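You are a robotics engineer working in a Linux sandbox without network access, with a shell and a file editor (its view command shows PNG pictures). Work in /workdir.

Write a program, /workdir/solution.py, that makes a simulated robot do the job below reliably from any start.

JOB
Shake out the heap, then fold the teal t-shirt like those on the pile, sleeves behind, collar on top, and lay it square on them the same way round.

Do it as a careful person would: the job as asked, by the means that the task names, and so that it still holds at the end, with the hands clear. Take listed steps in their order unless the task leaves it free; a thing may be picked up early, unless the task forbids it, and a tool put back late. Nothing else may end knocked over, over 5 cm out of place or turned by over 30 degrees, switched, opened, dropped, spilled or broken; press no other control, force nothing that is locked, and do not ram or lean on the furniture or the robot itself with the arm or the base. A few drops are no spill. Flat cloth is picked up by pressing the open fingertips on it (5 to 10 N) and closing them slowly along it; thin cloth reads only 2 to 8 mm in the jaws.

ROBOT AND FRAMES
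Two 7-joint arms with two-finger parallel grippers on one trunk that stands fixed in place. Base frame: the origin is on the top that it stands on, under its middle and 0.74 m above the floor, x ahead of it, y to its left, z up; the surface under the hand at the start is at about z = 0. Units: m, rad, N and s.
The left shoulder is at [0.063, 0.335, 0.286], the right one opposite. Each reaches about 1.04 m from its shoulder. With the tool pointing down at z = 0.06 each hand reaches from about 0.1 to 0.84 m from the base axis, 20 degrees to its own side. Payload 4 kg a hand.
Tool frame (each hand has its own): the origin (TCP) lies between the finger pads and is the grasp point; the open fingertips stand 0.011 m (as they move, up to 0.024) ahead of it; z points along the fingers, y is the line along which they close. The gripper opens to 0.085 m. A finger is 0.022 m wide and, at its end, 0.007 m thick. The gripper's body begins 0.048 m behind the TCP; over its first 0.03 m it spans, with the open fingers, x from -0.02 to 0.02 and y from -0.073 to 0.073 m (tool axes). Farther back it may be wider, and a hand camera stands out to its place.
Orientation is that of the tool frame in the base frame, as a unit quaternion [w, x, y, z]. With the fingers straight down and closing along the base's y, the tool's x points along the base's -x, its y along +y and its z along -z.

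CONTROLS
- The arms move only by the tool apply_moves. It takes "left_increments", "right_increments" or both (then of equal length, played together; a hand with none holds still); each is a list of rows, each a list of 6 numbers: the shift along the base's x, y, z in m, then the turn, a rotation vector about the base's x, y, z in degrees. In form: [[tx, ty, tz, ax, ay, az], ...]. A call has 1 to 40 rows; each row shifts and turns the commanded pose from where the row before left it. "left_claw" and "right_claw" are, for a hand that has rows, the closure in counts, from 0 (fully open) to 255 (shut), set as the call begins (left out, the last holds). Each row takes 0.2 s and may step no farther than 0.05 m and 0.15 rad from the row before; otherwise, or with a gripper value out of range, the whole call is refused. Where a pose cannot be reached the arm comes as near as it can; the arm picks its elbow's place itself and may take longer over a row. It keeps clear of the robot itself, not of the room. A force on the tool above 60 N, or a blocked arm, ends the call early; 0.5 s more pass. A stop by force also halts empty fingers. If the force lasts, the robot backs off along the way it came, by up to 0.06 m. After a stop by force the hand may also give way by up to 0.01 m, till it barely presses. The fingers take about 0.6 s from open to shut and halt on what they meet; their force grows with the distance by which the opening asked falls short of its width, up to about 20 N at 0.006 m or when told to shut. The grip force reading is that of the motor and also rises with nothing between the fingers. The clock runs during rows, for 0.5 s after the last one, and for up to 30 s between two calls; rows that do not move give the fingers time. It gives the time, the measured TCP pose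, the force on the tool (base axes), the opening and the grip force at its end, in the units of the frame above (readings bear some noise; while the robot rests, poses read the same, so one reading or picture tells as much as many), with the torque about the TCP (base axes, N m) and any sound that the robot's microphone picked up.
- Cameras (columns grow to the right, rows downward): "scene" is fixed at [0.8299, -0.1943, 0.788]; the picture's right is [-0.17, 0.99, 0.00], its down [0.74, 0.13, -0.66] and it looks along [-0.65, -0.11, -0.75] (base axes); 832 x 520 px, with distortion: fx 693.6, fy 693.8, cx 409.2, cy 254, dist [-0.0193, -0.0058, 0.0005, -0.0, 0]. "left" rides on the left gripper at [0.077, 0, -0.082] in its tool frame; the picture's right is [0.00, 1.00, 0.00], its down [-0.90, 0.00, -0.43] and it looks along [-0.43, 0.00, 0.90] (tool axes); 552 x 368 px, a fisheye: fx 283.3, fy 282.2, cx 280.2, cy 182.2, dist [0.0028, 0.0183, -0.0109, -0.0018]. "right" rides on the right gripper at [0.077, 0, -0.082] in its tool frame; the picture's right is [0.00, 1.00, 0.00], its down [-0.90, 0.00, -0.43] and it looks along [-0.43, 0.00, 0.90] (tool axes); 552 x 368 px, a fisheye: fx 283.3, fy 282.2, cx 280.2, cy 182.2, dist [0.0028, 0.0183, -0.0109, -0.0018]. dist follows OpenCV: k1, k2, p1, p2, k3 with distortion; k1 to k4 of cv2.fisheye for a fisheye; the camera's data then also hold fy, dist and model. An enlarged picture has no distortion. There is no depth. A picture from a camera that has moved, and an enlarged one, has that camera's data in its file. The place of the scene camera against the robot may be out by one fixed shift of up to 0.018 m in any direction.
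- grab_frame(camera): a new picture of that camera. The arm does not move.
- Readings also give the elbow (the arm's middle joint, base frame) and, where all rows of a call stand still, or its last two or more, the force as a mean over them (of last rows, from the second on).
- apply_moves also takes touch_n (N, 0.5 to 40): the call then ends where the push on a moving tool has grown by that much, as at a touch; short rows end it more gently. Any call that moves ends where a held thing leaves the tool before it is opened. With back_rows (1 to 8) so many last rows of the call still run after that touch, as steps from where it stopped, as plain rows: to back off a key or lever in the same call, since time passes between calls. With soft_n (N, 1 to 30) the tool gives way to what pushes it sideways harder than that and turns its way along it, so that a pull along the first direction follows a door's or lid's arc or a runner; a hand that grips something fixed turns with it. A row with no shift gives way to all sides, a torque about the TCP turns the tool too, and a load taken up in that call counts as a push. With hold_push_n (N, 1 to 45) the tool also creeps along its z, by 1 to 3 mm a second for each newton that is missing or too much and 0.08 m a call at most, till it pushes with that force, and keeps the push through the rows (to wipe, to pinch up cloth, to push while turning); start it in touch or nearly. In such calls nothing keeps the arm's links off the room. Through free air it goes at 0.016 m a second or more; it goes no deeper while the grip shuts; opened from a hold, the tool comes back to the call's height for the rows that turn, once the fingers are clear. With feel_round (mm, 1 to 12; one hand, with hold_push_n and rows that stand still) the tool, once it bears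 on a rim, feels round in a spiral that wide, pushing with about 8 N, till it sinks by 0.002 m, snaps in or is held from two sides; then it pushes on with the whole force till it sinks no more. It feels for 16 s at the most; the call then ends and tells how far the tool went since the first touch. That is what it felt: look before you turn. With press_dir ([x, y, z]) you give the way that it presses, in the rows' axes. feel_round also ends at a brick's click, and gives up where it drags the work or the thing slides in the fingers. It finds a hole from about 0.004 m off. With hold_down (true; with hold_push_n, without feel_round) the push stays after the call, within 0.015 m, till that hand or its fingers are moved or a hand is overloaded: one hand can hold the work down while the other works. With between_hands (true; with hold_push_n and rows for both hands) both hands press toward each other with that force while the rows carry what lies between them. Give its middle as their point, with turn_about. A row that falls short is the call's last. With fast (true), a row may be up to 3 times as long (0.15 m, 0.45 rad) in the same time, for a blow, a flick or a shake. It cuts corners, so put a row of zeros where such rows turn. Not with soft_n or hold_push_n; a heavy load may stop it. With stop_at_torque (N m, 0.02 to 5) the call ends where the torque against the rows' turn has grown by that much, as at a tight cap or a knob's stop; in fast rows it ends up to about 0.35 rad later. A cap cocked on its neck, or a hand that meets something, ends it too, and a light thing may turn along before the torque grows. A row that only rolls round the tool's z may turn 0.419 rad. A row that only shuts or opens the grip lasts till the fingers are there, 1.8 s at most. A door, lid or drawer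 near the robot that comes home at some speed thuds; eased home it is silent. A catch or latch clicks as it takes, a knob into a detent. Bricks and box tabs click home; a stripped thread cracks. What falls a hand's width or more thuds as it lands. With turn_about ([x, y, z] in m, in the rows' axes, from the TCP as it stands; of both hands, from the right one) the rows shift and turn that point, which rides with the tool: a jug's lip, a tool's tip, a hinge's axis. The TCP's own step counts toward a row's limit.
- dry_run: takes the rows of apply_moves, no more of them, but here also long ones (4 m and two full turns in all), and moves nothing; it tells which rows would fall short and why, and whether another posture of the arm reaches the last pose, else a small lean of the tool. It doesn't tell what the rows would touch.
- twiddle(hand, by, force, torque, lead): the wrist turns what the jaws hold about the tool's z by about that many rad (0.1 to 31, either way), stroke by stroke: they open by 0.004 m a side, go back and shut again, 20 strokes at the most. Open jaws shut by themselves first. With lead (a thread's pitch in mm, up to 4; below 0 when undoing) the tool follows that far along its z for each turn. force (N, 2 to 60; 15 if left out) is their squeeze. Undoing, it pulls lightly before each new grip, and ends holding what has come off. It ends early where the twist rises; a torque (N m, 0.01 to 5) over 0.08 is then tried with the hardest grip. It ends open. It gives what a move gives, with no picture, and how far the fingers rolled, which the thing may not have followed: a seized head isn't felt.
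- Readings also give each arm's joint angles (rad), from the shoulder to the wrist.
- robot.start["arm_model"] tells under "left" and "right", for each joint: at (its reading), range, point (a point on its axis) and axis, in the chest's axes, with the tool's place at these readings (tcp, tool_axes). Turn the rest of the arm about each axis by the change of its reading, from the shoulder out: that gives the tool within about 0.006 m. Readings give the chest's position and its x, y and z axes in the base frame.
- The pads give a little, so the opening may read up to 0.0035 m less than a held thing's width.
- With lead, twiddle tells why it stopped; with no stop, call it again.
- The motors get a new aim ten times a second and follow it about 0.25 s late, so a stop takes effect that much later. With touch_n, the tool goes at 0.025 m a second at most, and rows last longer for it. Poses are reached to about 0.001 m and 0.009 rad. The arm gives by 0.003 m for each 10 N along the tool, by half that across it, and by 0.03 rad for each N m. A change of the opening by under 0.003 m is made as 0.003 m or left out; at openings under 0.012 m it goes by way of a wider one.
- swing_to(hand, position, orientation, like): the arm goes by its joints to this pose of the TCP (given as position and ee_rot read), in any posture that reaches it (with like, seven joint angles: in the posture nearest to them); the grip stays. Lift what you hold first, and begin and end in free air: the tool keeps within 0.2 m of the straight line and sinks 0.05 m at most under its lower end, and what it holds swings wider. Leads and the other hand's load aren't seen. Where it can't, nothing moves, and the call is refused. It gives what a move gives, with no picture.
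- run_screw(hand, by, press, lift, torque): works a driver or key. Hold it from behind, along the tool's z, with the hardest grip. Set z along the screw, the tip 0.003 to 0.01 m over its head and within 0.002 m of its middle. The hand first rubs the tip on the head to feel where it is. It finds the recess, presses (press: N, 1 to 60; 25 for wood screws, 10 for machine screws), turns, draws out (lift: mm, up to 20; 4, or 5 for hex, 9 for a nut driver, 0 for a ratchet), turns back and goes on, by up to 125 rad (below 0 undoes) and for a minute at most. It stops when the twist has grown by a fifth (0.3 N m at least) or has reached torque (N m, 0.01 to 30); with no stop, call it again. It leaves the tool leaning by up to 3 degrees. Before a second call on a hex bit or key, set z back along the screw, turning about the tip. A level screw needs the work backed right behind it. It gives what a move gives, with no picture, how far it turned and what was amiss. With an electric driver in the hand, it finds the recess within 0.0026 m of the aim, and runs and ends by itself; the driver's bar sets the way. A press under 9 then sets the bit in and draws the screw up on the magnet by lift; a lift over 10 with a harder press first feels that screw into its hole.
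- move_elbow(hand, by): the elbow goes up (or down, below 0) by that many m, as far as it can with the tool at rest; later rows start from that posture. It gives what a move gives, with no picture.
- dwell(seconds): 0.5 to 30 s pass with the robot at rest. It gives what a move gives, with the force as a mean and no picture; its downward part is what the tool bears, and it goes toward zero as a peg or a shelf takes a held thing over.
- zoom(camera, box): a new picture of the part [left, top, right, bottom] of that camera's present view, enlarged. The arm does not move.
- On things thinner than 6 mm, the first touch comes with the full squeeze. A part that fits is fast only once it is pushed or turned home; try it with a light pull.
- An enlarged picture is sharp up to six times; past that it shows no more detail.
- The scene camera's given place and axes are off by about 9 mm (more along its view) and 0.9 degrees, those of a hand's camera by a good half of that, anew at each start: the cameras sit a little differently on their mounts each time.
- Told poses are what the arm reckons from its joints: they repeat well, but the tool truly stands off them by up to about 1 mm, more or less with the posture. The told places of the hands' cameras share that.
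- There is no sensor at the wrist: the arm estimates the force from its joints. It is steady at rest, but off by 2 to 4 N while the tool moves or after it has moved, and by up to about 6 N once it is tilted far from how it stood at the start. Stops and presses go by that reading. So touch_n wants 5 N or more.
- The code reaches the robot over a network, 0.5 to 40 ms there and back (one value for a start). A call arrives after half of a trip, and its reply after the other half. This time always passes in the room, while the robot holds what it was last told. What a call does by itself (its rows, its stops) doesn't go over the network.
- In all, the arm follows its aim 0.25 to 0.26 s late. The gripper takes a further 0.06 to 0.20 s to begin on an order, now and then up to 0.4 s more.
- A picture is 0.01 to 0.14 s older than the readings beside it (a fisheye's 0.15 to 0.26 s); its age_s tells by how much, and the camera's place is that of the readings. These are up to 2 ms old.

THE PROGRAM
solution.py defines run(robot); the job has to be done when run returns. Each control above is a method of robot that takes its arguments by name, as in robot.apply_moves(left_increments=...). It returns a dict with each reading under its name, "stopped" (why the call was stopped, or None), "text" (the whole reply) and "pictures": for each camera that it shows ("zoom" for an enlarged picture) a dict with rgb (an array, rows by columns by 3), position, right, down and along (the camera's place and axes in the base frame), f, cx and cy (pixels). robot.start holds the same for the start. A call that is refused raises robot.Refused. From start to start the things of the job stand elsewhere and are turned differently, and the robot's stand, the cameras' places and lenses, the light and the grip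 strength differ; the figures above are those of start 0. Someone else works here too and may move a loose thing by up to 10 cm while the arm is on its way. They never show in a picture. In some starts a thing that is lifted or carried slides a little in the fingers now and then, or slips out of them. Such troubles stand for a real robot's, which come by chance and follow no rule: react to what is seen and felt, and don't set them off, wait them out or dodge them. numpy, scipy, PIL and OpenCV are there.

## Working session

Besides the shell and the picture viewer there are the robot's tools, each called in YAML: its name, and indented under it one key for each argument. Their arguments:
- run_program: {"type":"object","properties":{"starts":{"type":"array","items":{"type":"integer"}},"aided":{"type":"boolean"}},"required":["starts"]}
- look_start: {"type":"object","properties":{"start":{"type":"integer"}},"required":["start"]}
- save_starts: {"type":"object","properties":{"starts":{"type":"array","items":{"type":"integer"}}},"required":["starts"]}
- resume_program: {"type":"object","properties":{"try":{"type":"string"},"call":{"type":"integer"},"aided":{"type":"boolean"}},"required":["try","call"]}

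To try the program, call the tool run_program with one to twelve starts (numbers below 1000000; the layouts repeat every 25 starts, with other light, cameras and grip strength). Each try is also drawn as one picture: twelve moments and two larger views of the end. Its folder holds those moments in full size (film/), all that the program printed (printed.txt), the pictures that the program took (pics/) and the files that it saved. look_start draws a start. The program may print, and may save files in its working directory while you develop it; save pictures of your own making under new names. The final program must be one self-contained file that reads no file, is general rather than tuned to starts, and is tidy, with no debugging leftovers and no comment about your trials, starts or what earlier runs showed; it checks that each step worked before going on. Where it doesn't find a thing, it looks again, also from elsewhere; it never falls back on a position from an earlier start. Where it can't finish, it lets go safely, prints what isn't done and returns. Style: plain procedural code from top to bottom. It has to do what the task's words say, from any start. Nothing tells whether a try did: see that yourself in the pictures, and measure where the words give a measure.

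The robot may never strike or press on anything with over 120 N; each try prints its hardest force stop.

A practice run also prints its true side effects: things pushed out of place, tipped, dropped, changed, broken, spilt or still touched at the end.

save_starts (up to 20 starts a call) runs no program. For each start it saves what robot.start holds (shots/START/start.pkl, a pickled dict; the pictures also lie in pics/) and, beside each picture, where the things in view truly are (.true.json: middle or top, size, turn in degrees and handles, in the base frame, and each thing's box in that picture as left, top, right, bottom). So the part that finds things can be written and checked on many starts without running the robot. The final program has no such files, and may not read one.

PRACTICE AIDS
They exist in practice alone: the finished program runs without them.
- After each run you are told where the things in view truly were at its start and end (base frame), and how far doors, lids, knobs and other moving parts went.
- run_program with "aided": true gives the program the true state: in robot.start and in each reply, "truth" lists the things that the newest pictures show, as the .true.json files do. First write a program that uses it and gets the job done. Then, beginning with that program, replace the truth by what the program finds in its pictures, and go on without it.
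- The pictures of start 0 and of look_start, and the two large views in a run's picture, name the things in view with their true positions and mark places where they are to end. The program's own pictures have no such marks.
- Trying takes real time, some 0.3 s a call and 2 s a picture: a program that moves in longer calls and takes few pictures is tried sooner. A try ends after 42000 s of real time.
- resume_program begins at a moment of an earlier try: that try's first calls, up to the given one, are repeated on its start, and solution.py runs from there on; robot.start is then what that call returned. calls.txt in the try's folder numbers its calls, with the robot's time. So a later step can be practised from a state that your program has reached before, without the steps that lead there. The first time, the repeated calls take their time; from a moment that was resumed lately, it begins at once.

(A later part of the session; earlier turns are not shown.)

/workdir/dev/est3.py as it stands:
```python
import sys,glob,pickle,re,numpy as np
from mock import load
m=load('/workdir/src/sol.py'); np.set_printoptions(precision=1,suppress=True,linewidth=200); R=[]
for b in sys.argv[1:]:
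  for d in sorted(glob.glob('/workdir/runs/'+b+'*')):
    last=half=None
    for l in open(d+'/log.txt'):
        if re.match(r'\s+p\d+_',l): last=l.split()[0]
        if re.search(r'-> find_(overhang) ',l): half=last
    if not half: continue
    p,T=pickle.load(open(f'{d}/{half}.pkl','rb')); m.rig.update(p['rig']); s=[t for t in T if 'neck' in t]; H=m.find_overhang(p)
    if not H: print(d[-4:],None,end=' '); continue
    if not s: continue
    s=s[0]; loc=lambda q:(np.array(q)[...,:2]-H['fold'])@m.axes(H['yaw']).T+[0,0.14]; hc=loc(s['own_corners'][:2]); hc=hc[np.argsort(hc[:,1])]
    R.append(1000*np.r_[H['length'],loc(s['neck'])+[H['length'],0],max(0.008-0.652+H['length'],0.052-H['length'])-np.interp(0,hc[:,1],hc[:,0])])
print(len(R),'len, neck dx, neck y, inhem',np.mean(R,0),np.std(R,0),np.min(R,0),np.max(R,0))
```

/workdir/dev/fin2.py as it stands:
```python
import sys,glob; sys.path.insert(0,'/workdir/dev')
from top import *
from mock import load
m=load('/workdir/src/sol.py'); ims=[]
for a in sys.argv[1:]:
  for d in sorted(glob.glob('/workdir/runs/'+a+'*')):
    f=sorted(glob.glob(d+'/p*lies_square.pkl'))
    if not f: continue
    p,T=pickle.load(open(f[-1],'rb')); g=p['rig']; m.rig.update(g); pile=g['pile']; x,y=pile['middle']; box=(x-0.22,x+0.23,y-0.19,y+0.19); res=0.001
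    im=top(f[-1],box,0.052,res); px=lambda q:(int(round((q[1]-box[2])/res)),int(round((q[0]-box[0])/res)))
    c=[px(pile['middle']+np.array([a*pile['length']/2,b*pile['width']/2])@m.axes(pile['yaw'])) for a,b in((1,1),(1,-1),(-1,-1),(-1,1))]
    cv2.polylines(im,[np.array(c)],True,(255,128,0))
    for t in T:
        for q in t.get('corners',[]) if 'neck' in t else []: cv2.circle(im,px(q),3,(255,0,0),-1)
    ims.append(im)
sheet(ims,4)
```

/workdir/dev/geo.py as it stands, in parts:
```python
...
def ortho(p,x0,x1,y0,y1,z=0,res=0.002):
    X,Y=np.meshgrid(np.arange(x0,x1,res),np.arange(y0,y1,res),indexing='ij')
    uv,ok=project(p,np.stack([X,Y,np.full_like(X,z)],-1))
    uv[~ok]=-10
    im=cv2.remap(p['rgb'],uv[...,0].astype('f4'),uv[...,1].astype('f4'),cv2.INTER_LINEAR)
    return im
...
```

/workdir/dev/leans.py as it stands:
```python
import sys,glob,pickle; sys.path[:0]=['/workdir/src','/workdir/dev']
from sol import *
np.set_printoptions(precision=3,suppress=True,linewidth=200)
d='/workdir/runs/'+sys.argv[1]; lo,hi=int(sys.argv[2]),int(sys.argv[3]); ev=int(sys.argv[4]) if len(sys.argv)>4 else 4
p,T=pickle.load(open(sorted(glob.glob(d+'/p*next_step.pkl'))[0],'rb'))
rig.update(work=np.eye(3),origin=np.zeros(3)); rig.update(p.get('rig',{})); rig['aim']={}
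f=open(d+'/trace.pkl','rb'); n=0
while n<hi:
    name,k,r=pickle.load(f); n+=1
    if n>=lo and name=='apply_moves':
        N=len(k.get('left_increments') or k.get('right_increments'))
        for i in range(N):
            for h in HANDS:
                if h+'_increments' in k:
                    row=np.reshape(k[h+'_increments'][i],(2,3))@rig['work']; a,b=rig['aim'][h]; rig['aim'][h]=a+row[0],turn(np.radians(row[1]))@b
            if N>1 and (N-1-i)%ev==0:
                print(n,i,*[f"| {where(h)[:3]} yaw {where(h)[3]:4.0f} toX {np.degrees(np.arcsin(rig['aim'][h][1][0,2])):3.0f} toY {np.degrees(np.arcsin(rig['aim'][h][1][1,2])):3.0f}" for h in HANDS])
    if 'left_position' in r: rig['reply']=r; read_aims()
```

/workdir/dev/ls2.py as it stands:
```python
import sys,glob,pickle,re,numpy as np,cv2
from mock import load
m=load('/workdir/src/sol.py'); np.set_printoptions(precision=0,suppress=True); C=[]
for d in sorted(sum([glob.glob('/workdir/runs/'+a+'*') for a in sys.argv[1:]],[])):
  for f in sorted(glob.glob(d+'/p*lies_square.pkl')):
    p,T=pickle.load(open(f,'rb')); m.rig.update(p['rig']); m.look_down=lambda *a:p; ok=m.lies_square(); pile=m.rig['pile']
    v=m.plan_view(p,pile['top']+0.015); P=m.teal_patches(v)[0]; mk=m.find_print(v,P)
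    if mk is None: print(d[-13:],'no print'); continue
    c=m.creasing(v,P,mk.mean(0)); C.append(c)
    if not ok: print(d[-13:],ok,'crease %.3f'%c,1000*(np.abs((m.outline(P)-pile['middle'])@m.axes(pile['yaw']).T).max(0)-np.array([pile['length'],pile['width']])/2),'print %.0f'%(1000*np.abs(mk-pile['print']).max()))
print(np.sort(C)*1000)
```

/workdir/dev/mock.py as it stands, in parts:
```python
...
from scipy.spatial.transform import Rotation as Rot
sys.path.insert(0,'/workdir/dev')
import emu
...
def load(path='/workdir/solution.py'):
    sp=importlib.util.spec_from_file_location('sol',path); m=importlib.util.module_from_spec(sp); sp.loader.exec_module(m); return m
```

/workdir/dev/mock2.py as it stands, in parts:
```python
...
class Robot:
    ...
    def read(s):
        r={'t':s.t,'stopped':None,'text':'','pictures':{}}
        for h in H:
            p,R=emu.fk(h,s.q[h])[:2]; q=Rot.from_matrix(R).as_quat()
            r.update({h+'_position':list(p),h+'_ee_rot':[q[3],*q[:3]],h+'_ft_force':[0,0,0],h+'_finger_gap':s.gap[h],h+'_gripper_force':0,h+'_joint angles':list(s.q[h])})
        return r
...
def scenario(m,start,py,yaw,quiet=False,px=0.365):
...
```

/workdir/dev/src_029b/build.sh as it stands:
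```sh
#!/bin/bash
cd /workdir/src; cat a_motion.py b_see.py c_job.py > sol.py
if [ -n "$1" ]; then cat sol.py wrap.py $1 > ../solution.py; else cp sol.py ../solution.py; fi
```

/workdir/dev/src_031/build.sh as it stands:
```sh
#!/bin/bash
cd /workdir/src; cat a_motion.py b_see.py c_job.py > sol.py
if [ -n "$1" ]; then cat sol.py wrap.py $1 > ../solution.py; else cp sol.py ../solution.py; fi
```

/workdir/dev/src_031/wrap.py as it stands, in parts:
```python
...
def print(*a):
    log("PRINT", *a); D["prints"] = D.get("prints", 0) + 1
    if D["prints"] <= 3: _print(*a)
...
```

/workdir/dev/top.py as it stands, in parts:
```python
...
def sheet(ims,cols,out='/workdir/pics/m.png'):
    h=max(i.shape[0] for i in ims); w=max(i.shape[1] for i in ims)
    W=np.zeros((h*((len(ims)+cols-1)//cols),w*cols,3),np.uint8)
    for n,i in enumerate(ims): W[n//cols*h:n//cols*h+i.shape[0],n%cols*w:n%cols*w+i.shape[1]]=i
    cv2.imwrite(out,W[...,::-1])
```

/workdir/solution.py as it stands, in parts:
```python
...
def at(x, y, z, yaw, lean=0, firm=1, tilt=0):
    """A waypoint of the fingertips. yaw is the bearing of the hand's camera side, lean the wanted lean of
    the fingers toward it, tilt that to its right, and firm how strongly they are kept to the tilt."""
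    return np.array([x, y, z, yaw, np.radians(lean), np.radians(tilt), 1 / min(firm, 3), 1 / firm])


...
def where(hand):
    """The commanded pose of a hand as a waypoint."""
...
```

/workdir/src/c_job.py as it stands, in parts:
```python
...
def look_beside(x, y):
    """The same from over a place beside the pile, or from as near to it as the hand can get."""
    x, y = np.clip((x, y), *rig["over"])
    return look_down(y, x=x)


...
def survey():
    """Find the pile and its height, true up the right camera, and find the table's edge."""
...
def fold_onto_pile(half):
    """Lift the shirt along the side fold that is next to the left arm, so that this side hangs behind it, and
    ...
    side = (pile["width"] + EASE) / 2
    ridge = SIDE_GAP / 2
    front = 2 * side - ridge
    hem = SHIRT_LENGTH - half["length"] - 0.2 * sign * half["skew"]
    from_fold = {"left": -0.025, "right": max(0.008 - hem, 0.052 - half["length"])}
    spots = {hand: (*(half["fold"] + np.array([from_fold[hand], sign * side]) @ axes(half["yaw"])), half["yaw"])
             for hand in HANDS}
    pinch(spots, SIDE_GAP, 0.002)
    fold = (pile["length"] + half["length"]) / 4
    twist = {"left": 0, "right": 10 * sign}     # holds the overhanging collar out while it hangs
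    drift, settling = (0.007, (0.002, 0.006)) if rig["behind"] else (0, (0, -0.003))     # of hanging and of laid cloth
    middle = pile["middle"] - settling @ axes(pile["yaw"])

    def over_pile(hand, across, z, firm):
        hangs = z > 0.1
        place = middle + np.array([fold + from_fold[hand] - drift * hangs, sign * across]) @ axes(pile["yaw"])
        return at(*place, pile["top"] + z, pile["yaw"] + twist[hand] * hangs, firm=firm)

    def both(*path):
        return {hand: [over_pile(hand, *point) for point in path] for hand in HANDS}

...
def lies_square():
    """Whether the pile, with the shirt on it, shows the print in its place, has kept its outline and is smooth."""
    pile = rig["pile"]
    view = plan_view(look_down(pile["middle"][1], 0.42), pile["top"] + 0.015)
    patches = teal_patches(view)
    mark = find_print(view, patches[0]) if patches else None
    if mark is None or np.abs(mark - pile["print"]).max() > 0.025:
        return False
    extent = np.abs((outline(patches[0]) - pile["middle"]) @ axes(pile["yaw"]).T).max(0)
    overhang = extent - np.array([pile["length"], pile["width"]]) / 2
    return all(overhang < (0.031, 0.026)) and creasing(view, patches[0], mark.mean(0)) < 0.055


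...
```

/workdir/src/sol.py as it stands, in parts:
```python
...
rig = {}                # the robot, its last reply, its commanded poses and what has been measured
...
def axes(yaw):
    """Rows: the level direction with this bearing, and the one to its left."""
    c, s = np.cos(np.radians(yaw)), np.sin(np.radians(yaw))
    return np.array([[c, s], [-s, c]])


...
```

run_program:
  starts: [1477,1478,1481,1493,1502,1503,1506,1518,1527,1528,1531,1543]
  aided: true

```text
start 1477: the program ran to its end; ended at 291 s after 157 calls; force stops 0; side effects: none; picture: runs/033_start1477/film.png
truly, at the start (base frame, m): teal t-shirt middle [-0.188, 0.038, 0.041], its own corners (two of the hem, then the upper outer ends) [[-0.246, -0.038, 0.009], [-0.198, 0.06, 0.001], [-0.173, -0.099, 0.008], [-0.287, 0.03, 0.001]], the middle of its top edge [-0.088, 0.089, 0.004], 12% lying open
truly, at the end (base frame, m): teal t-shirt middle [-0.52, -0.275, 0.051], its own corners (two of the hem, then the upper outer ends) [[-0.374, -0.342, 0.042], [-0.438, -0.379, 0.041], [-0.442, -0.296, 0.04], [-0.521, -0.328, 0.053]], the middle of its top edge [-0.381, -0.392, 0.042], 29% lying open; folded teal t-shirt middle [-0.507, -0.271, 0.029], turned -135.0 degrees; folded teal t-shirt middle [-0.493, -0.281, 0.009], turned -137.0 degrees
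dev time limit

start 1478: the program ran to its end; ended at 299 s after 159 calls; force stops 0; side effects: none; picture: runs/033_start1478/film.png
truly, at the start (base frame, m): teal t-shirt middle [-0.188, 0.038, 0.041], its own corners (two of the hem, then the upper outer ends) [[-0.246, -0.038, 0.009], [-0.198, 0.06, 0.001], [-0.173, -0.099, 0.008], [-0.287, 0.03, 0.001]], the middle of its top edge [-0.088, 0.089, 0.004], 12% lying open
truly, at the end (base frame, m): teal t-shirt middle [-0.54, -0.286, 0.051], its own corners (two of the hem, then the upper outer ends) [[-0.407, -0.335, 0.042], [-0.483, -0.401, 0.048], [-0.469, -0.297, 0.04], [-0.505, -0.369, 0.053]], the middle of its top edge [-0.395, -0.419, 0.042], 30% lying open; folded teal t-shirt middle [-0.526, -0.289, 0.029], turned -132.0 degrees; folded teal t-shirt middle [-0.51, -0.295, 0.009], turned -135.0 degrees
dev time limit

start 1481: the program ran to its end; ended at 304 s after 159 calls; force stops 0; side effects: none; picture: runs/033_start1481/film.png
truly, at the start (base frame, m): teal t-shirt middle [-0.188, 0.038, 0.041], its own corners (two of the hem, then the upper outer ends) [[-0.246, -0.038, 0.009], [-0.198, 0.06, 0.001], [-0.173, -0.099, 0.008], [-0.287, 0.03, 0.001]], the middle of its top edge [-0.088, 0.089, 0.004], 12% lying open
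truly, at the end (base frame, m): teal t-shirt middle [-0.507, -0.268, 0.05], its own corners (two of the hem, then the upper outer ends) [[-0.39, -0.317, 0.048], [-0.48, -0.389, 0.048], [-0.453, -0.287, 0.04], [-0.485, -0.354, 0.045]], the middle of its top edge [-0.356, -0.406, 0.036], 32% lying open; folded teal t-shirt middle [-0.499, -0.268, 0.029], turned -134.0 degrees; folded teal t-shirt middle [-0.484, -0.278, 0.009], turned -137.0 degrees
dev time limit

start 1493: the program ran to its end; ended at 299 s after 158 calls; force stops 0; side effects: none; picture: runs/033_start1493/film.png
truly, at the start (base frame, m): teal t-shirt middle [-0.188, 0.038, 0.041], its own corners (two of the hem, then the upper outer ends) [[-0.246, -0.038, 0.009], [-0.198, 0.06, 0.001], [-0.173, -0.099, 0.008], [-0.287, 0.03, 0.001]], the middle of its top edge [-0.088, 0.089, 0.004], 12% lying open
truly, at the end (base frame, m): teal t-shirt middle [-0.52, -0.266, 0.051], its own corners (two of the hem, then the upper outer ends) [[-0.395, -0.327, 0.041], [-0.452, -0.383, 0.042], [-0.46, -0.264, 0.04], [-0.504, -0.349, 0.052]], the middle of its top edge [-0.377, -0.397, 0.042], 30% lying open; folded teal t-shirt middle [-0.503, -0.267, 0.029], turned -133.0 degrees; folded teal t-shirt middle [-0.487, -0.275, 0.009], turned -136.0 degrees
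dev time limit

start 1502: the program ran to its end; ended at 305 s after 159 calls; force stops 0; side effects: none; picture: runs/033_start1502/film.png
truly, at the start (base frame, m): teal t-shirt middle [-0.188, 0.038, 0.041], its own corners (two of the hem, then the upper outer ends) [[-0.246, -0.038, 0.009], [-0.198, 0.06, 0.001], [-0.173, -0.099, 0.008], [-0.287, 0.03, 0.001]], the middle of its top edge [-0.088, 0.089, 0.004], 12% lying open
truly, at the end (base frame, m): teal t-shirt middle [-0.515, -0.28, 0.052], its own corners (two of the hem, then the upper outer ends) [[-0.389, -0.35, 0.042], [-0.434, -0.408, 0.041], [-0.441, -0.281, 0.04], [-0.508, -0.353, 0.049]], the middle of its top edge [-0.374, -0.404, 0.045], 28% lying open; folded teal t-shirt middle [-0.508, -0.274, 0.029], turned -133.0 degrees; folded teal t-shirt middle [-0.492, -0.282, 0.009], turned -136.0 degrees
dev time limit

start 1503: the program ran to its end; ended at 293 s after 159 calls; force stops 0; side effects: none; picture: runs/033_start1503/film.png
truly, at the start (base frame, m): teal t-shirt middle [-0.188, 0.038, 0.041], its own corners (two of the hem, then the upper outer ends) [[-0.246, -0.038, 0.009], [-0.198, 0.06, 0.001], [-0.173, -0.099, 0.008], [-0.287, 0.03, 0.001]], the middle of its top edge [-0.088, 0.089, 0.004], 12% lying open
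truly, at the end (base frame, m): teal t-shirt middle [-0.544, -0.285, 0.052], its own corners (two of the hem, then the upper outer ends) [[-0.415, -0.353, 0.041], [-0.483, -0.4, 0.041], [-0.495, -0.279, 0.04], [-0.523, -0.36, 0.048]], the middle of its top edge [-0.405, -0.422, 0.049], 29% lying open; folded teal t-shirt middle [-0.524, -0.286, 0.029], turned -132.0 degrees; folded teal t-shirt middle [-0.508, -0.293, 0.009], turned -135.0 degrees
dev time limit

start 1506: the program ran to its end; ended at 311 s after 159 calls; force stops 0; side effects: none; picture: runs/033_start1506/film.png
truly, at the start (base frame, m): teal t-shirt middle [-0.188, 0.038, 0.041], its own corners (two of the hem, then the upper outer ends) [[-0.246, -0.038, 0.009], [-0.198, 0.06, 0.001], [-0.173, -0.099, 0.008], [-0.287, 0.03, 0.001]], the middle of its top edge [-0.088, 0.089, 0.004], 12% lying open
truly, at the end (base frame, m): teal t-shirt middle [-0.519, -0.266, 0.051], its own corners (two of the hem, then the upper outer ends) [[-0.389, -0.338, 0.041], [-0.472, -0.388, 0.044], [-0.455, -0.267, 0.04], [-0.495, -0.338, 0.046]], the middle of its top edge [-0.381, -0.4, 0.041], 30% lying open; folded teal t-shirt middle [-0.499, -0.268, 0.029], turned -134.0 degrees; folded teal t-shirt middle [-0.484, -0.278, 0.009], turned -137.0 degrees
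dev time limit

start 1518: the program ran to its end; ended at 304 s after 158 calls; force stops 0; side effects: none; picture: runs/033_start1518/film.png
truly, at the start (base frame, m): teal t-shirt middle [-0.188, 0.038, 0.041], its own corners (two of the hem, then the upper outer ends) [[-0.246, -0.038, 0.009], [-0.198, 0.06, 0.001], [-0.173, -0.099, 0.008], [-0.287, 0.03, 0.001]], the middle of its top edge [-0.088, 0.089, 0.004], 12% lying open
truly, at the end (base frame, m): teal t-shirt middle [-0.514, -0.266, 0.051], its own corners (two of the hem, then the upper outer ends) [[-0.393, -0.33, 0.048], [-0.469, -0.382, 0.049], [-0.44, -0.278, 0.04], [-0.499, -0.35, 0.053]], the middle of its top edge [-0.362, -0.394, 0.042], 31% lying open; folded teal t-shirt middle [-0.503, -0.267, 0.029], turned -133.0 degrees; folded teal t-shirt middle [-0.487, -0.275, 0.009], turned -136.0 degrees
dev time limit

start 1527: the program ran to its end; ended at 294 s after 158 calls; force stops 0; side effects: none; picture: runs/033_start1527/film.png
truly, at the start (base frame, m): teal t-shirt middle [-0.188, 0.038, 0.041], its own corners (two of the hem, then the upper outer ends) [[-0.246, -0.038, 0.009], [-0.198, 0.06, 0.001], [-0.173, -0.099, 0.008], [-0.287, 0.03, 0.001]], the middle of its top edge [-0.088, 0.089, 0.004], 12% lying open
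truly, at the end (base frame, m): teal t-shirt middle [-0.521, -0.269, 0.05], its own corners (two of the hem, then the upper outer ends) [[-0.394, -0.321, 0.05], [-0.462, -0.395, 0.046], [-0.45, -0.294, 0.04], [-0.51, -0.356, 0.048]], the middle of its top edge [-0.371, -0.396, 0.041], 31% lying open; folded teal t-shirt middle [-0.508, -0.271, 0.029], turned -135.0 degrees; folded teal t-shirt middle [-0.493, -0.281, 0.009], turned -137.0 degrees
dev time limit

start 1528: the program ran to its end; ended at 298 s after 159 calls; force stops 0; side effects: none; picture: runs/033_start1528/film.png
truly, at the start (base frame, m): teal t-shirt middle [-0.188, 0.038, 0.041], its own corners (two of the hem, then the upper outer ends) [[-0.246, -0.038, 0.009], [-0.198, 0.06, 0.001], [-0.173, -0.099, 0.008], [-0.287, 0.03, 0.001]], the middle of its top edge [-0.088, 0.089, 0.004], 12% lying open
truly, at the end (base frame, m): teal t-shirt middle [-0.538, -0.287, 0.051], its own corners (two of the hem, then the upper outer ends) [[-0.393, -0.346, 0.041], [-0.466, -0.431, 0.041], [-0.467, -0.3, 0.04], [-0.519, -0.359, 0.047]], the middle of its top edge [-0.396, -0.408, 0.041], 29% lying open; folded teal t-shirt middle [-0.526, -0.289, 0.029], turned -132.0 degrees; folded teal t-shirt middle [-0.51, -0.295, 0.009], turned -135.0 degrees
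dev time limit

start 1531: the program ran to its end; ended at 305 s after 158 calls; force stops 0; side effects: none; picture: runs/033_start1531/film.png
truly, at the start (base frame, m): teal t-shirt middle [-0.188, 0.038, 0.041], its own corners (two of the hem, then the upper outer ends) [[-0.246, -0.038, 0.009], [-0.198, 0.06, 0.001], [-0.173, -0.099, 0.008], [-0.287, 0.03, 0.001]], the middle of its top edge [-0.088, 0.089, 0.004], 12% lying open
truly, at the end (base frame, m): teal t-shirt middle [-0.518, -0.255, 0.051], its own corners (two of the hem, then the upper outer ends) [[-0.359, -0.321, 0.041], [-0.467, -0.355, 0.045], [-0.465, -0.263, 0.04], [-0.496, -0.337, 0.049]], the middle of its top edge [-0.378, -0.393, 0.047], 31% lying open; folded teal t-shirt middle [-0.499, -0.268, 0.029], turned -134.0 degrees; folded teal t-shirt middle [-0.484, -0.278, 0.009], turned -137.0 degrees
dev time limit

start 1543: the program ran to its end; ended at 311 s after 158 calls; force stops 0; side effects: none; picture: runs/033_start1543/film.png
truly, at the start (base frame, m): teal t-shirt middle [-0.188, 0.038, 0.041], its own corners (two of the hem, then the upper outer ends) [[-0.246, -0.038, 0.009], [-0.198, 0.06, 0.001], [-0.173, -0.099, 0.008], [-0.287, 0.03, 0.001]], the middle of its top edge [-0.088, 0.089, 0.004], 12% lying open
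truly, at the end (base frame, m): teal t-shirt middle [-0.521, -0.262, 0.052], its own corners (two of the hem, then the upper outer ends) [[-0.397, -0.311, 0.043], [-0.462, -0.38, 0.043], [-0.47, -0.266, 0.04], [-0.496, -0.338, 0.044]], the middle of its top edge [-0.378, -0.403, 0.043], 30% lying open; folded teal t-shirt middle [-0.503, -0.267, 0.029], turned -133.0 degrees; folded teal t-shirt middle [-0.487, -0.275, 0.009], turned -136.0 degrees
dev time limit
```

```bash
cd /workdir/dev; cat > cr.py <<'EOF'
import sys,glob,re; sys.path.insert(0,'/workdir/dev')
from top import *
from mock import load
m=load('/workdir/src/sol.py'); np.set_printoptions(precision=0,suppress=True,linewidth=200); N=int(sys.argv[2]); ims=[]; D=sorted(glob.glob('/workdir/runs/'+sys.argv[1]+'*'))
for n in range(N):
  R=[]
  for d in D:
    f=glob.glob(d+f'/p*laid{n}.pkl')
    if not f: ims.append(np.zeros((10,10,3),np.uint8)); continue
    f=f[0]; p,T=pickle.load(open(f,'rb')); m.rig.update(p['rig']); pile=m.rig['pile']; s=[t for t in T if 'neck' in t][0]; k=sorted(glob.glob(d+'/p*laid*.pkl')).index(f)
    c=(np.array(s['corners'])[:,:2]-pile['middle'])@m.axes(pile['yaw']).T*1000; F=c[np.argmax(c.sum(1))]; C=c[np.argmax(c@[-1,1])]
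    R.append(np.r_[F-[500*pile['length'],500*pile['width']],C-[-500*pile['length'],500*pile['width']]])
    x,y=pile['middle']; im=ortho(p,x+0.02,x+0.23,y-0.06,y+0.2,z=0.055,res=0.00165).astype(np.float32); im=np.ascontiguousarray(np.clip((im/np.median(im[20:70,30:90,1])-0.4)*230,0,255).astype(np.uint8))
    cv2.putText(im,'v%d %s #%d'%(n,d[-4:],k),(2,10),0,0.35,(255,0,0)); ims.append(im)
  R=np.array(R); print(n,R[:,0],np.mean(R,0),np.std(R,0))
sheet(ims,len(D))
EOF
python cr.py 033 8
```

```text
0 [  1.  17.  -2.   1.  -7. -24.   9.   6.   6.   8.  20.  -6.] [ 2. 24. -0. 17.] [11. 10. 11. 10.]
1 [  1.  18.  -4.   7. -30.  10.   0.   4.  -4.   2.  -2.  -1.] [ 0. 25. -1. 17.] [11.  7. 12. 10.]
2 [ -4.   2. -28. -16. -36. -13.  -3. -13.   5.  10.  -3. -14.] [-9. 27.  2. 16.] [13.  6. 13.  9.]
3 [  3.  13.  -4.  -1. -13.  -3.  14.   5.   5.  15.  20.  -3.] [ 4. 23. -1. 16.] [ 9.  8. 12.  9.]
4 [-27. -11. -63.   2. -21. -21. -59. -26.   3. -23. -21. -23.] [-24.  28.   0.  15.] [19. 10.  9.  9.]
5 [-10.  18.  -2.  10. -26.   1.   6.   9.   9.  17.  14.  -2.] [ 4. 26.  0. 14.] [12.  5. 12. 10.]
6 [-13.   9. -26.   0. -39.   3.  -5.  -3. -13.  -6.   3.  -9.] [-8. 13. -4. 27.] [13.  5.  8.  5.]
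7 [-12.  13. -23.   3. -36.  -2.  -6.   4.   3.   0.  -9.  -9.] [-6. 25.  0. 25.] [13.  5. 11. 10.]
```

View /workdir/pics/m.png

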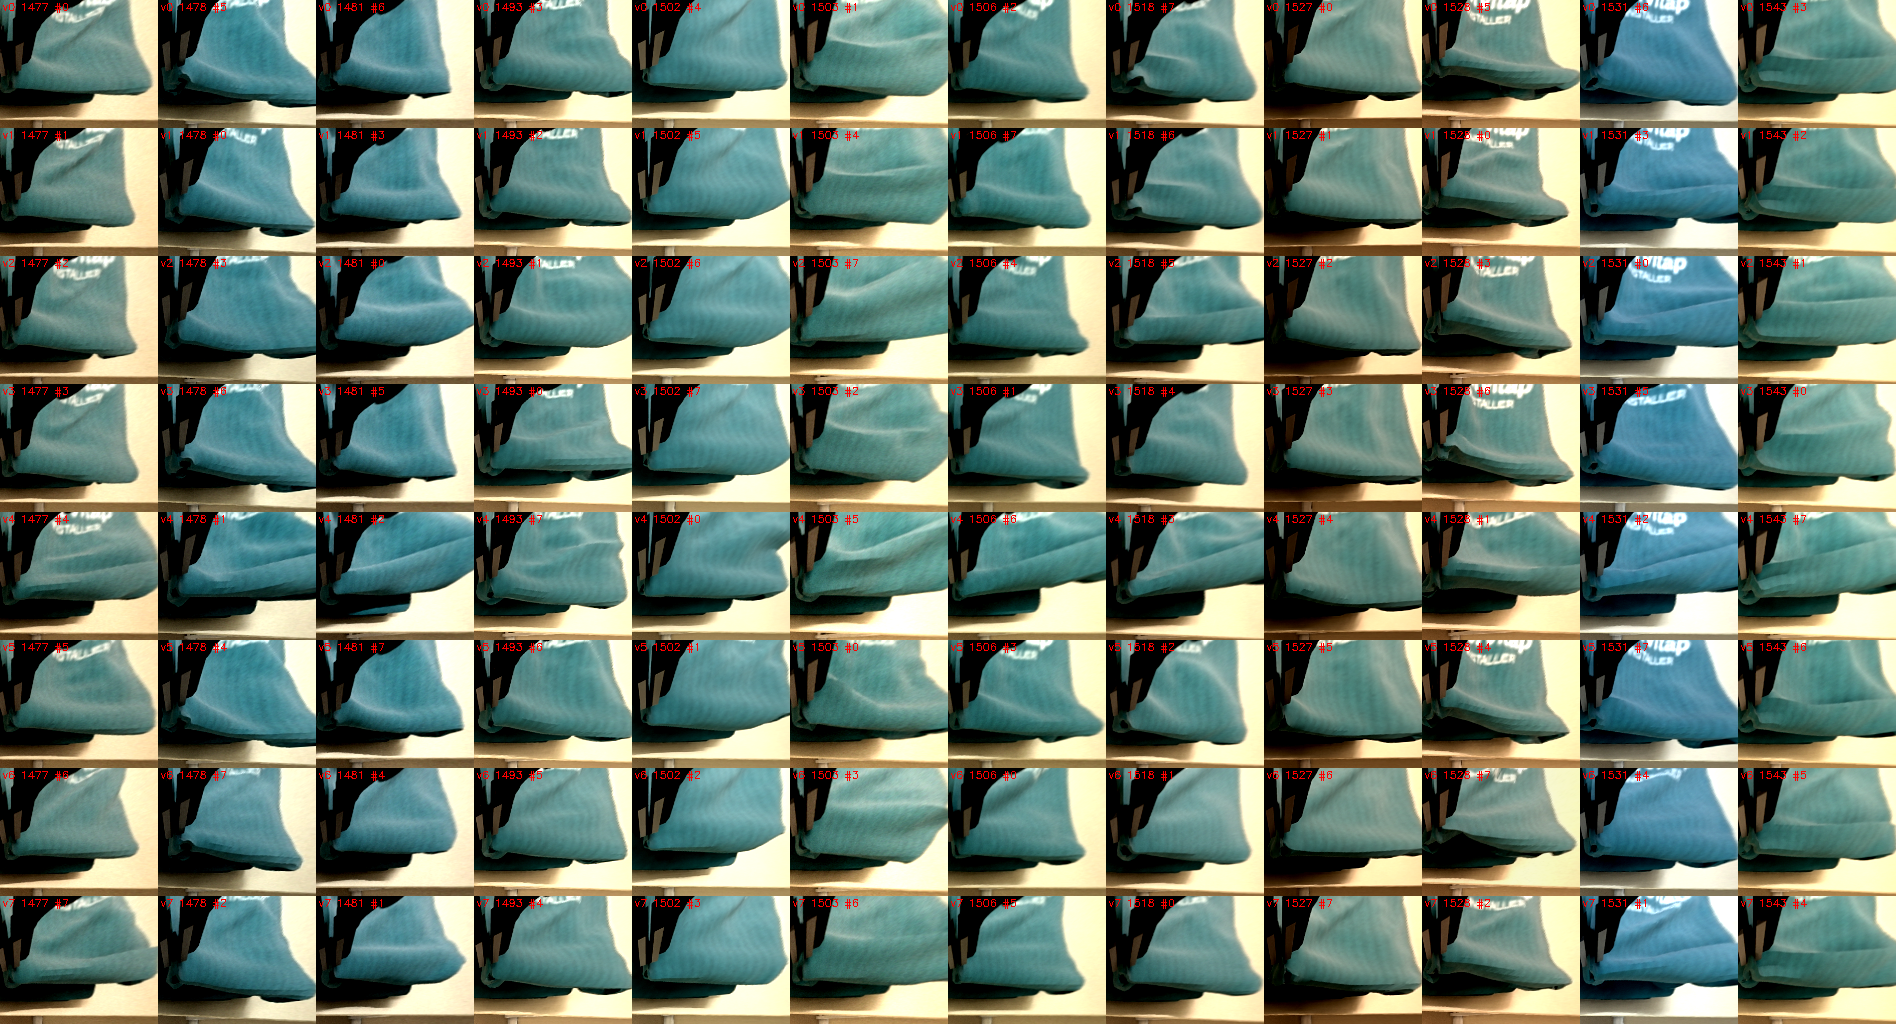

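```bash
cd /workdir/dev; python leans.py 028_start1001 89 92 4; python leans.py 033_start1543 102 106 4 | head -20; python est3.py 033; grep -h "PRINT\|!!" ../runs/033*/log.txt | cut -c1-150 | sort | uniq -c | sort -rn | head; grep -h ORDER ../runs/033*/log.txt | tr '\n' ' '; python fin2.py 033
```

```text
89 3 | [ 0.501 -0.323  0.211] yaw   -3 toX  12 toY -16 | [ 0.232 -0.307  0.211] yaw    7 toX  -2 toY   1
89 7 | [ 0.501 -0.293  0.4  ] yaw   -3 toX  18 toY -24 | [ 0.232 -0.278  0.399] yaw    7 toX   4 toY   2
89 11 | [ 0.503 -0.204  0.519] yaw   -2 toX  21 toY -26 | [ 0.234 -0.191  0.519] yaw    8 toX   9 toY   6
89 15 | [ 0.51  -0.008  0.517] yaw   -1 toX  13 toY -13 | [ 0.24  -0.004  0.517] yaw    9 toX   5 toY   7
89 19 | [0.515 0.16  0.516] yaw    1 toX  10 toY  -8 | [0.246 0.157 0.515] yaw   11 toX   5 toY  13
91 1 | [0.516 0.126 0.479] yaw    1 toX   8 toY  -6 | [0.246 0.121 0.479] yaw   11 toX   4 toY   9
91 5 | [0.517 0.027 0.39 ] yaw    1 toX   3 toY  -2 | [0.248 0.022 0.39 ] yaw   11 toX   1 toY   3
91 9 | [ 0.519 -0.076  0.332] yaw    1 toX   1 toY  -1 | [ 0.249 -0.081  0.332] yaw   11 toX   0 toY   1
92 0 | [ 0.518 -0.07   0.315] yaw    1 toX   1 toY  -1 | [ 0.249 -0.074  0.315] yaw   11 toX   0 toY   1
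92 4 | [0.517 0.031 0.22 ] yaw    1 toX   1 toY  -0 | [0.247 0.027 0.22 ] yaw    7 toX  -0 toY   0
92 8 | [0.515 0.136 0.128] yaw    1 toX   1 toY  -0 | [0.246 0.132 0.128] yaw    2 toX  -1 toY   0
92 12 | [0.514 0.229 0.049] yaw    1 toX   2 toY  -0 | [0.244 0.225 0.049] yaw    1 toX  -6 toY   1
102 1 | [ 0.517 -0.069  0.052] yaw    1 toX   0 toY   0 | [ 0.261 -0.073  0.052] yaw    1 toX   0 toY  -0
103 2 | [ 0.518 -0.033  0.16 ] yaw    1 toX   1 toY   2 | [ 0.26  -0.037  0.16 ] yaw   -6 toX   1 toY   0
103 6 | [ 0.518 -0.041  0.34 ] yaw    1 toX   3 toY   9 | [ 0.26  -0.046  0.34 ] yaw   -9 toX   3 toY   1
103 10 | [ 0.518 -0.068  0.52 ] yaw    1 toX  10 toY  25 | [ 0.261 -0.073  0.52 ] yaw   -9 toX  10 toY   2
103 14 | [0.532 0.088 0.518] yaw   -0 toX  22 toY  40 | [0.275 0.089 0.518] yaw  -10 toX  11 toY   5
106 1 | [0.531 0.123 0.482] yaw    0 toX  22 toY  41 | [0.275 0.125 0.481] yaw  -10 toX   8 toY   4
106 5 | [0.531 0.222 0.392] yaw    0 toX  22 toY  49 | [0.275 0.224 0.392] yaw  -10 toX   3 toY   2
106 9 | [0.531 0.325 0.334] yaw    0 toX  18 toY  65 | [0.275 0.327 0.334] yaw  -10 toX   3 toY   3
12 len, neck dx, neck y, inhem [357.    9.1 139.8  12.8] [5.5 6.2 7.  6.2] [347.9   2.2 119.9   2.4] [368.6  23.6 150.1  23.4]
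     12 PRINT dev time limit
ORDER [0, 1, 2, 3, 4, 5, 6, 7] ORDER [1, 4, 7, 2, 5, 0, 3, 6] ORDER [2, 7, 4, 1, 6, 3, 0, 5] ORDER [3, 2, 1, 0, 7, 6, 5, 4] ORDER [4, 5, 6, 7, 0, 1, 2, 3] ORDER [5, 0, 3, 6, 1, 4, 7, 2] ORDER [6, 3, 0, 5, 2, 7, 4, 1] ORDER [7, 6, 5, 4, 3, 2, 1, 0] ORDER [0, 1, 2, 3, 4, 5, 6, 7] ORDER [1, 4, 7, 2, 5, 0, 3, 6] ORDER [2, 7, 4, 1, 6, 3, 0, 5] ORDER [3, 2, 1, 0, 7, 6, 5, 4] 
```

View /workdir/pics/m.png

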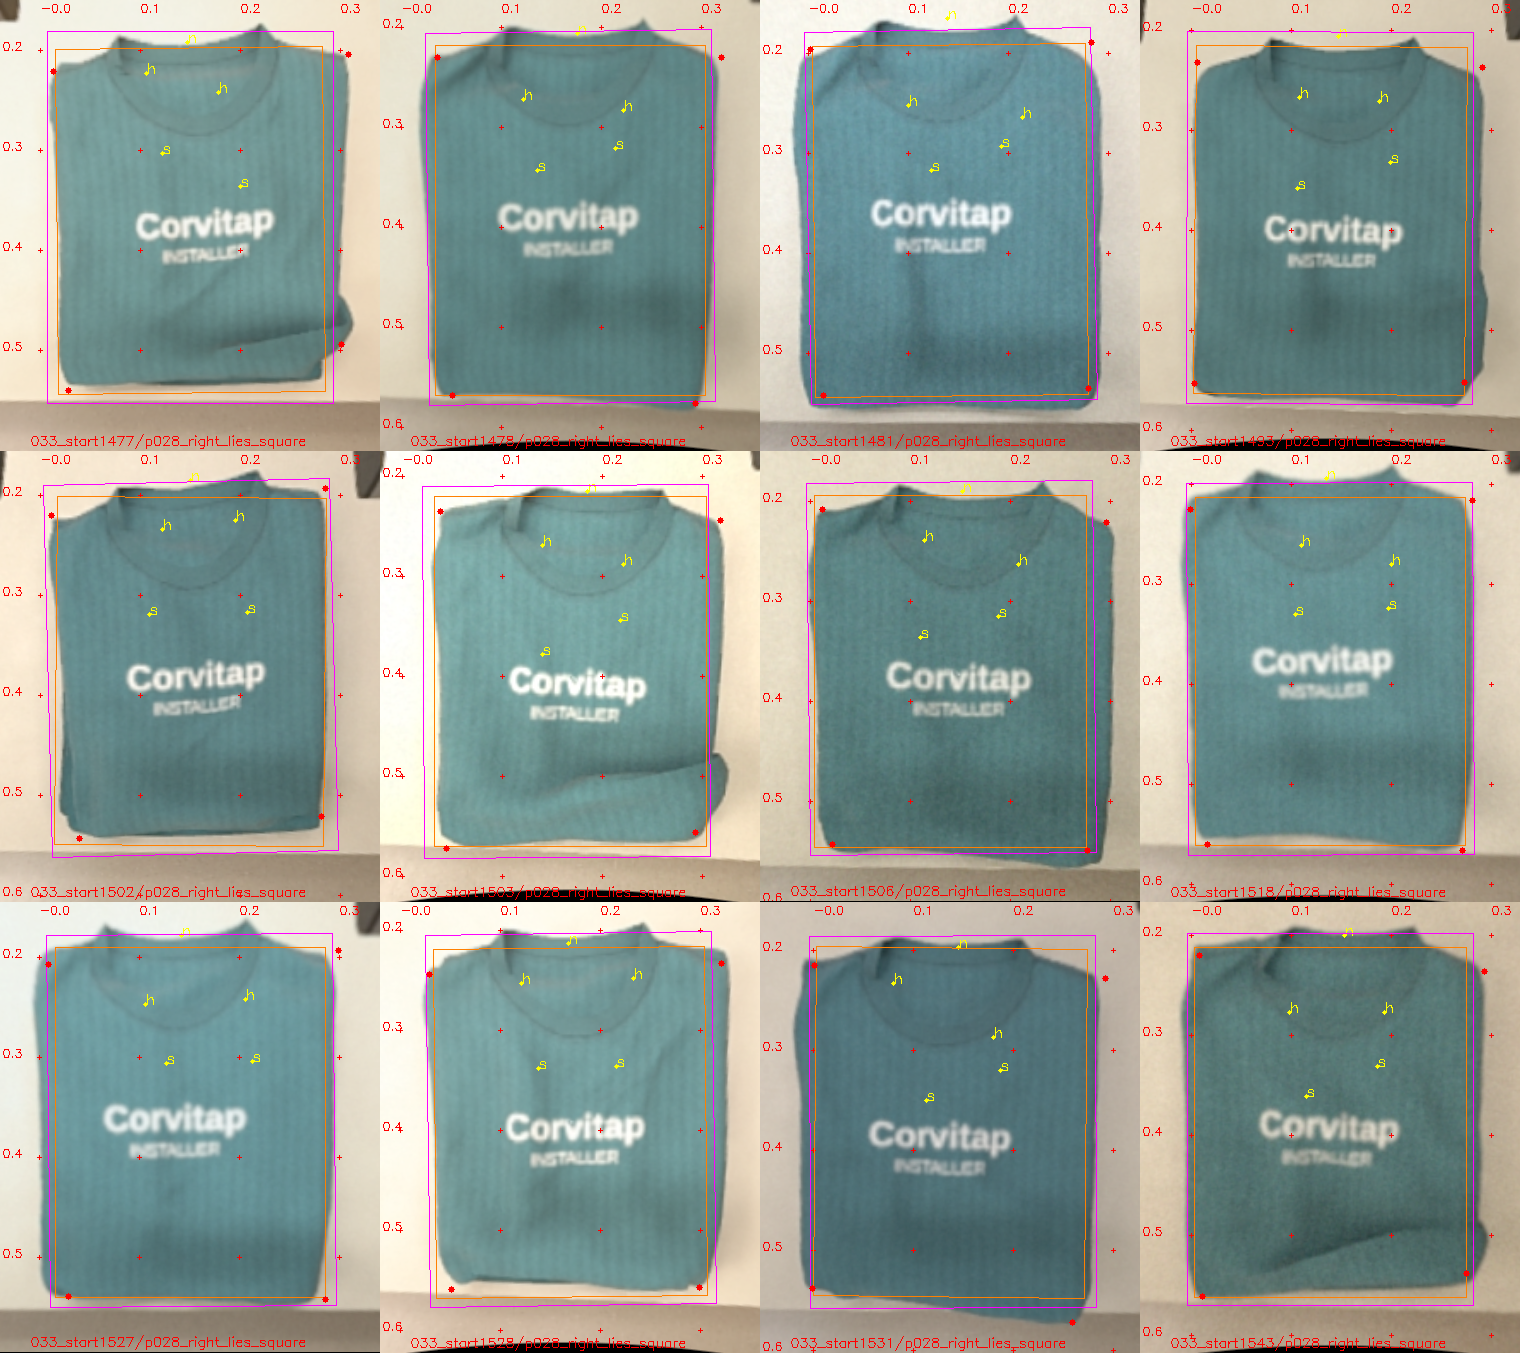

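```bash
cd /workdir/src; python - <<'EOF'
c=open('c_job.py').read()
old=c[c.index('    fold = (pile["length"] + half["length"]) / 4'):c.index("    def both(*path):")]
new='''    middle = pile["middle"] - ((0.002, 0.006) if rig["behind"] else (0, -0.003)) @ axes(pile["yaw"])
    fold = (pile["length"] + half["length"]) / 4

    # While the shirt hangs, a twist holds its collar out. Behind the trunk, where the left hand has to lean far
    # over, a flare and a slight stretch keep the folded edge from curling in.
    twist, flare = {"left": 0, "right": 10 * sign}, {"left": 28 * rig["behind"], "right": 0}
    back = {"left": 0.005 * rig["behind"], "right": 0.01 * rig["behind"]}

    def over_pile(hand, across, z, firm):
        hangs = z > 0.1
        place = middle + np.array([fold + from_fold[hand] - back[hand] * hangs, sign * across]) @ axes(pile["yaw"])
        return at(*place, pile["top"] + z, pile["yaw"] + twist[hand] * hangs, flare[hand] * hangs, firm)

'''
c=c.replace(old,new).replace("mark.mean(0)) < 0.055","mark.mean(0)) < 0.05"); open('c_job.py','w').write(c)
EOF
./build.sh; cd ../dev; python names.py; python ls2.py 033; cat > m14.py <<'EOF'
import sys; sys.path.insert(0,'/workdir/dev')
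from mock2 import *
m=load('/workdir/solution.py'); _m=m.move
def move(*a,**k):
    _m(*a,**k); F=m.rig['aim']['left'][1]; G=m.rig['aim']['right'][1]; print(np.round(m.where('left')[:3],3),'x-axis',np.round(np.degrees(np.arcsin(F[1:,0]))),'z-axis',np.round(np.degrees(np.arcsin(F[:2,2]))),'right z',np.round(np.degrees(np.arcsin(G[:2,2]))))
r=scenario(m,2,float(sys.argv[1]),0,True); m.survey(); m.look_beside(0.43,-0.39); t=r.t; m.move=move
m.fold_onto_pile(dict(fold=np.array([0.52,0.06]),yaw=0,length=.357,skew=0))
print(r.t-t,*[b[:150] for b in r.bad],sep='\n')
EOF
python m14.py 0.17
```

```text
unused: []
033_start1477 False crease 0.061 [16. 25.] print 15
033_start1503 False crease 0.066 [ 8. 20.] print 5
033_start1543 False crease 0.073 [14. 21.] print 3
[18. 19. 20. 20. 21. 22. 25. 26. 26. 61. 66. 73.]
[ 0.49 -0.08  0.13] x-axis [-0.  0.] z-axis [0. 0.] right z [ 2. -0.]
[ 0.49 -0.08  0.01] x-axis [0. 0.] z-axis [ 0. -0.] right z [0. 0.]
[0.51 0.12 0.52] x-axis [-8. 20.] z-axis [20. 44.] right z [11.  6.]
[0.51 0.36 0.33] x-axis [-11.  14.] z-axis [14. 72.] right z [4. 6.]
[0.51 0.05 0.05] x-axis [-0.  5.] z-axis [5. 4.] right z [0. 0.]
[0.51 0.01 0.07] x-axis [-0.  2.] z-axis [2. 2.] right z [0. 0.]
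[0.51 0.01 0.15] x-axis [-0.  1.] z-axis [1. 2.] right z [0. 0.]
25.152172871089846
 31 t= 70.9 fold_onto_pi r10 gap 0.10 wall 0.12 lamp 0.34 mast 0.027 0.242 lim j3 -0.16 j6 0.07 [0.5 0.33 0.34] 79 [-0.8 -1.3 -3.2 0.4 -1.  0.2 2.4] [
 32 t= 74.0 fold_onto_pi r13 gap 0.10 wall 0.12 lamp 0.53 mast 0.072 0.242 lim j3 -0.05 j6 0.16 [0.51 0.05 0.08] 6 [-0.6 -1.3 -2.7 0.4 -0.5 1.4 1.6] [
```

```bash
cd /workdir/dev; cat fuzz.py; awk 'length>120{print FILENAME": "FNR": "length}' ../solution.py; wc -l ../solution.py
```

```text
from mock import *
import traceback
np.set_printoptions(precision=2,suppress=True,linewidth=220,legacy='1.25')
m=load('/workdir/src/sol.py')
def fresh(rng):
    r=Robot(0); r.quiet=not os.environ.get('V')
    m.STEPS=0; sc=m.stand_clear; m.stand_clear=lambda:None; m.print=lambda *a:None; m.run(r); m.stand_clear=sc
    py=rng.uniform(0.06,0.145)
    m.rig.update(edge=0.576,pile=dict(middle=np.array([0.367,py]),yaw=rng.uniform(-3,6),length=.347,width=.27,top=.036,near=py-.14))
    m.swing('left',m.parked('left')); m.swing('right',m.at(0.43,-0.39,0.46,0))
    return r
def blob(c,rad=0.04): return (np.linalg.norm(m.PLAN-c,axis=-1)<rad).astype(np.uint8)
m.take_picture=lambda h:h; m.plan_view=lambda p,z:p
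kind=sys.argv[1]
for seed in range(int(sys.argv[2]),int(sys.argv[3])):
    rng=np.random.default_rng(seed); r=fresh(rng); info=[]
    try:
        if kind=='shake':
            while True:
                tip=np.array([rng.uniform(0.03,0.55),rng.uniform(-0.75,-0.05)])
                if m.find_tip(blob(tip,0.005)) is not None: break
            hand='left' if tip[1]>-0.36 and rng.random()<0.8 else 'right'
            skip=[rng.integers(0,3)]
            def tp(v,reg):
                skip[0]-=1
                if skip[0]>=0: return []
                c=m.where(hand)[:2]+[rng.uniform(-0.1,0.08),-m.SIDE[hand]*rng.uniform(0.09,0.24)]; info.append(c); return [blob(c)]
            m.teal_patches=tp; info+=[hand,tip,skip[0]]
            m.pick_up(hand,*tip,rng.uniform(0,180)); m.shake_out(hand); m.look_down(-0.39,x=0.43)
        if kind=='fold':
            while True:
                c=np.array([rng.uniform(0.2,0.5),rng.uniform(-0.6,-0.2)]); a=rng.uniform(-60,60); d=m.axes(a)[1]*0.205
                L,R=c+d,c-d
                if max(L[0],R[0])<0.55 and min(L[0],R[0])>0.13 and L[1]<-0.08 and R[1]>-0.73: break
            k=rng.choice([-1,1])*20; info+=[L,R]
            m.fold_in_half({'left':(*L,a-90+k),'right':(*R,a-90-k)},0.357); m.look_down(-0.39,x=0.43); m.look_down(m.rig['pile']['middle'][1],0.42)
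            m.fold_onto_pile(dict(fold=np.array([rng.uniform(.535,.56),np.clip(m.rig['pile']['near']-0.33,-0.47,-0.39)+rng.uniform(-.02,.02)]),yaw=rng.uniform(-4,4),length=.357)); m.look_down(m.rig['pile']['middle'][1],0.42)
            m.take_off_pile(seed); m.shake('left'); m.stand_clear()
    except RuntimeError as e:
        print(seed,info,'FAIL',[f'{f.name}:{f.lineno}' for f in traceback.extract_tb(e.__traceback__)][1:-2])
    if getattr(r,'bad',0): print(seed,info,len(r.bad),r.bad[0])
../solution.py: 182: 129
../solution.py: 861: 124
../solution.py: 864: 123
../solution.py: 975: 122
../solution.py: 1014: 125
../solution.py: 1104: 122
1104 ../solution.py
```

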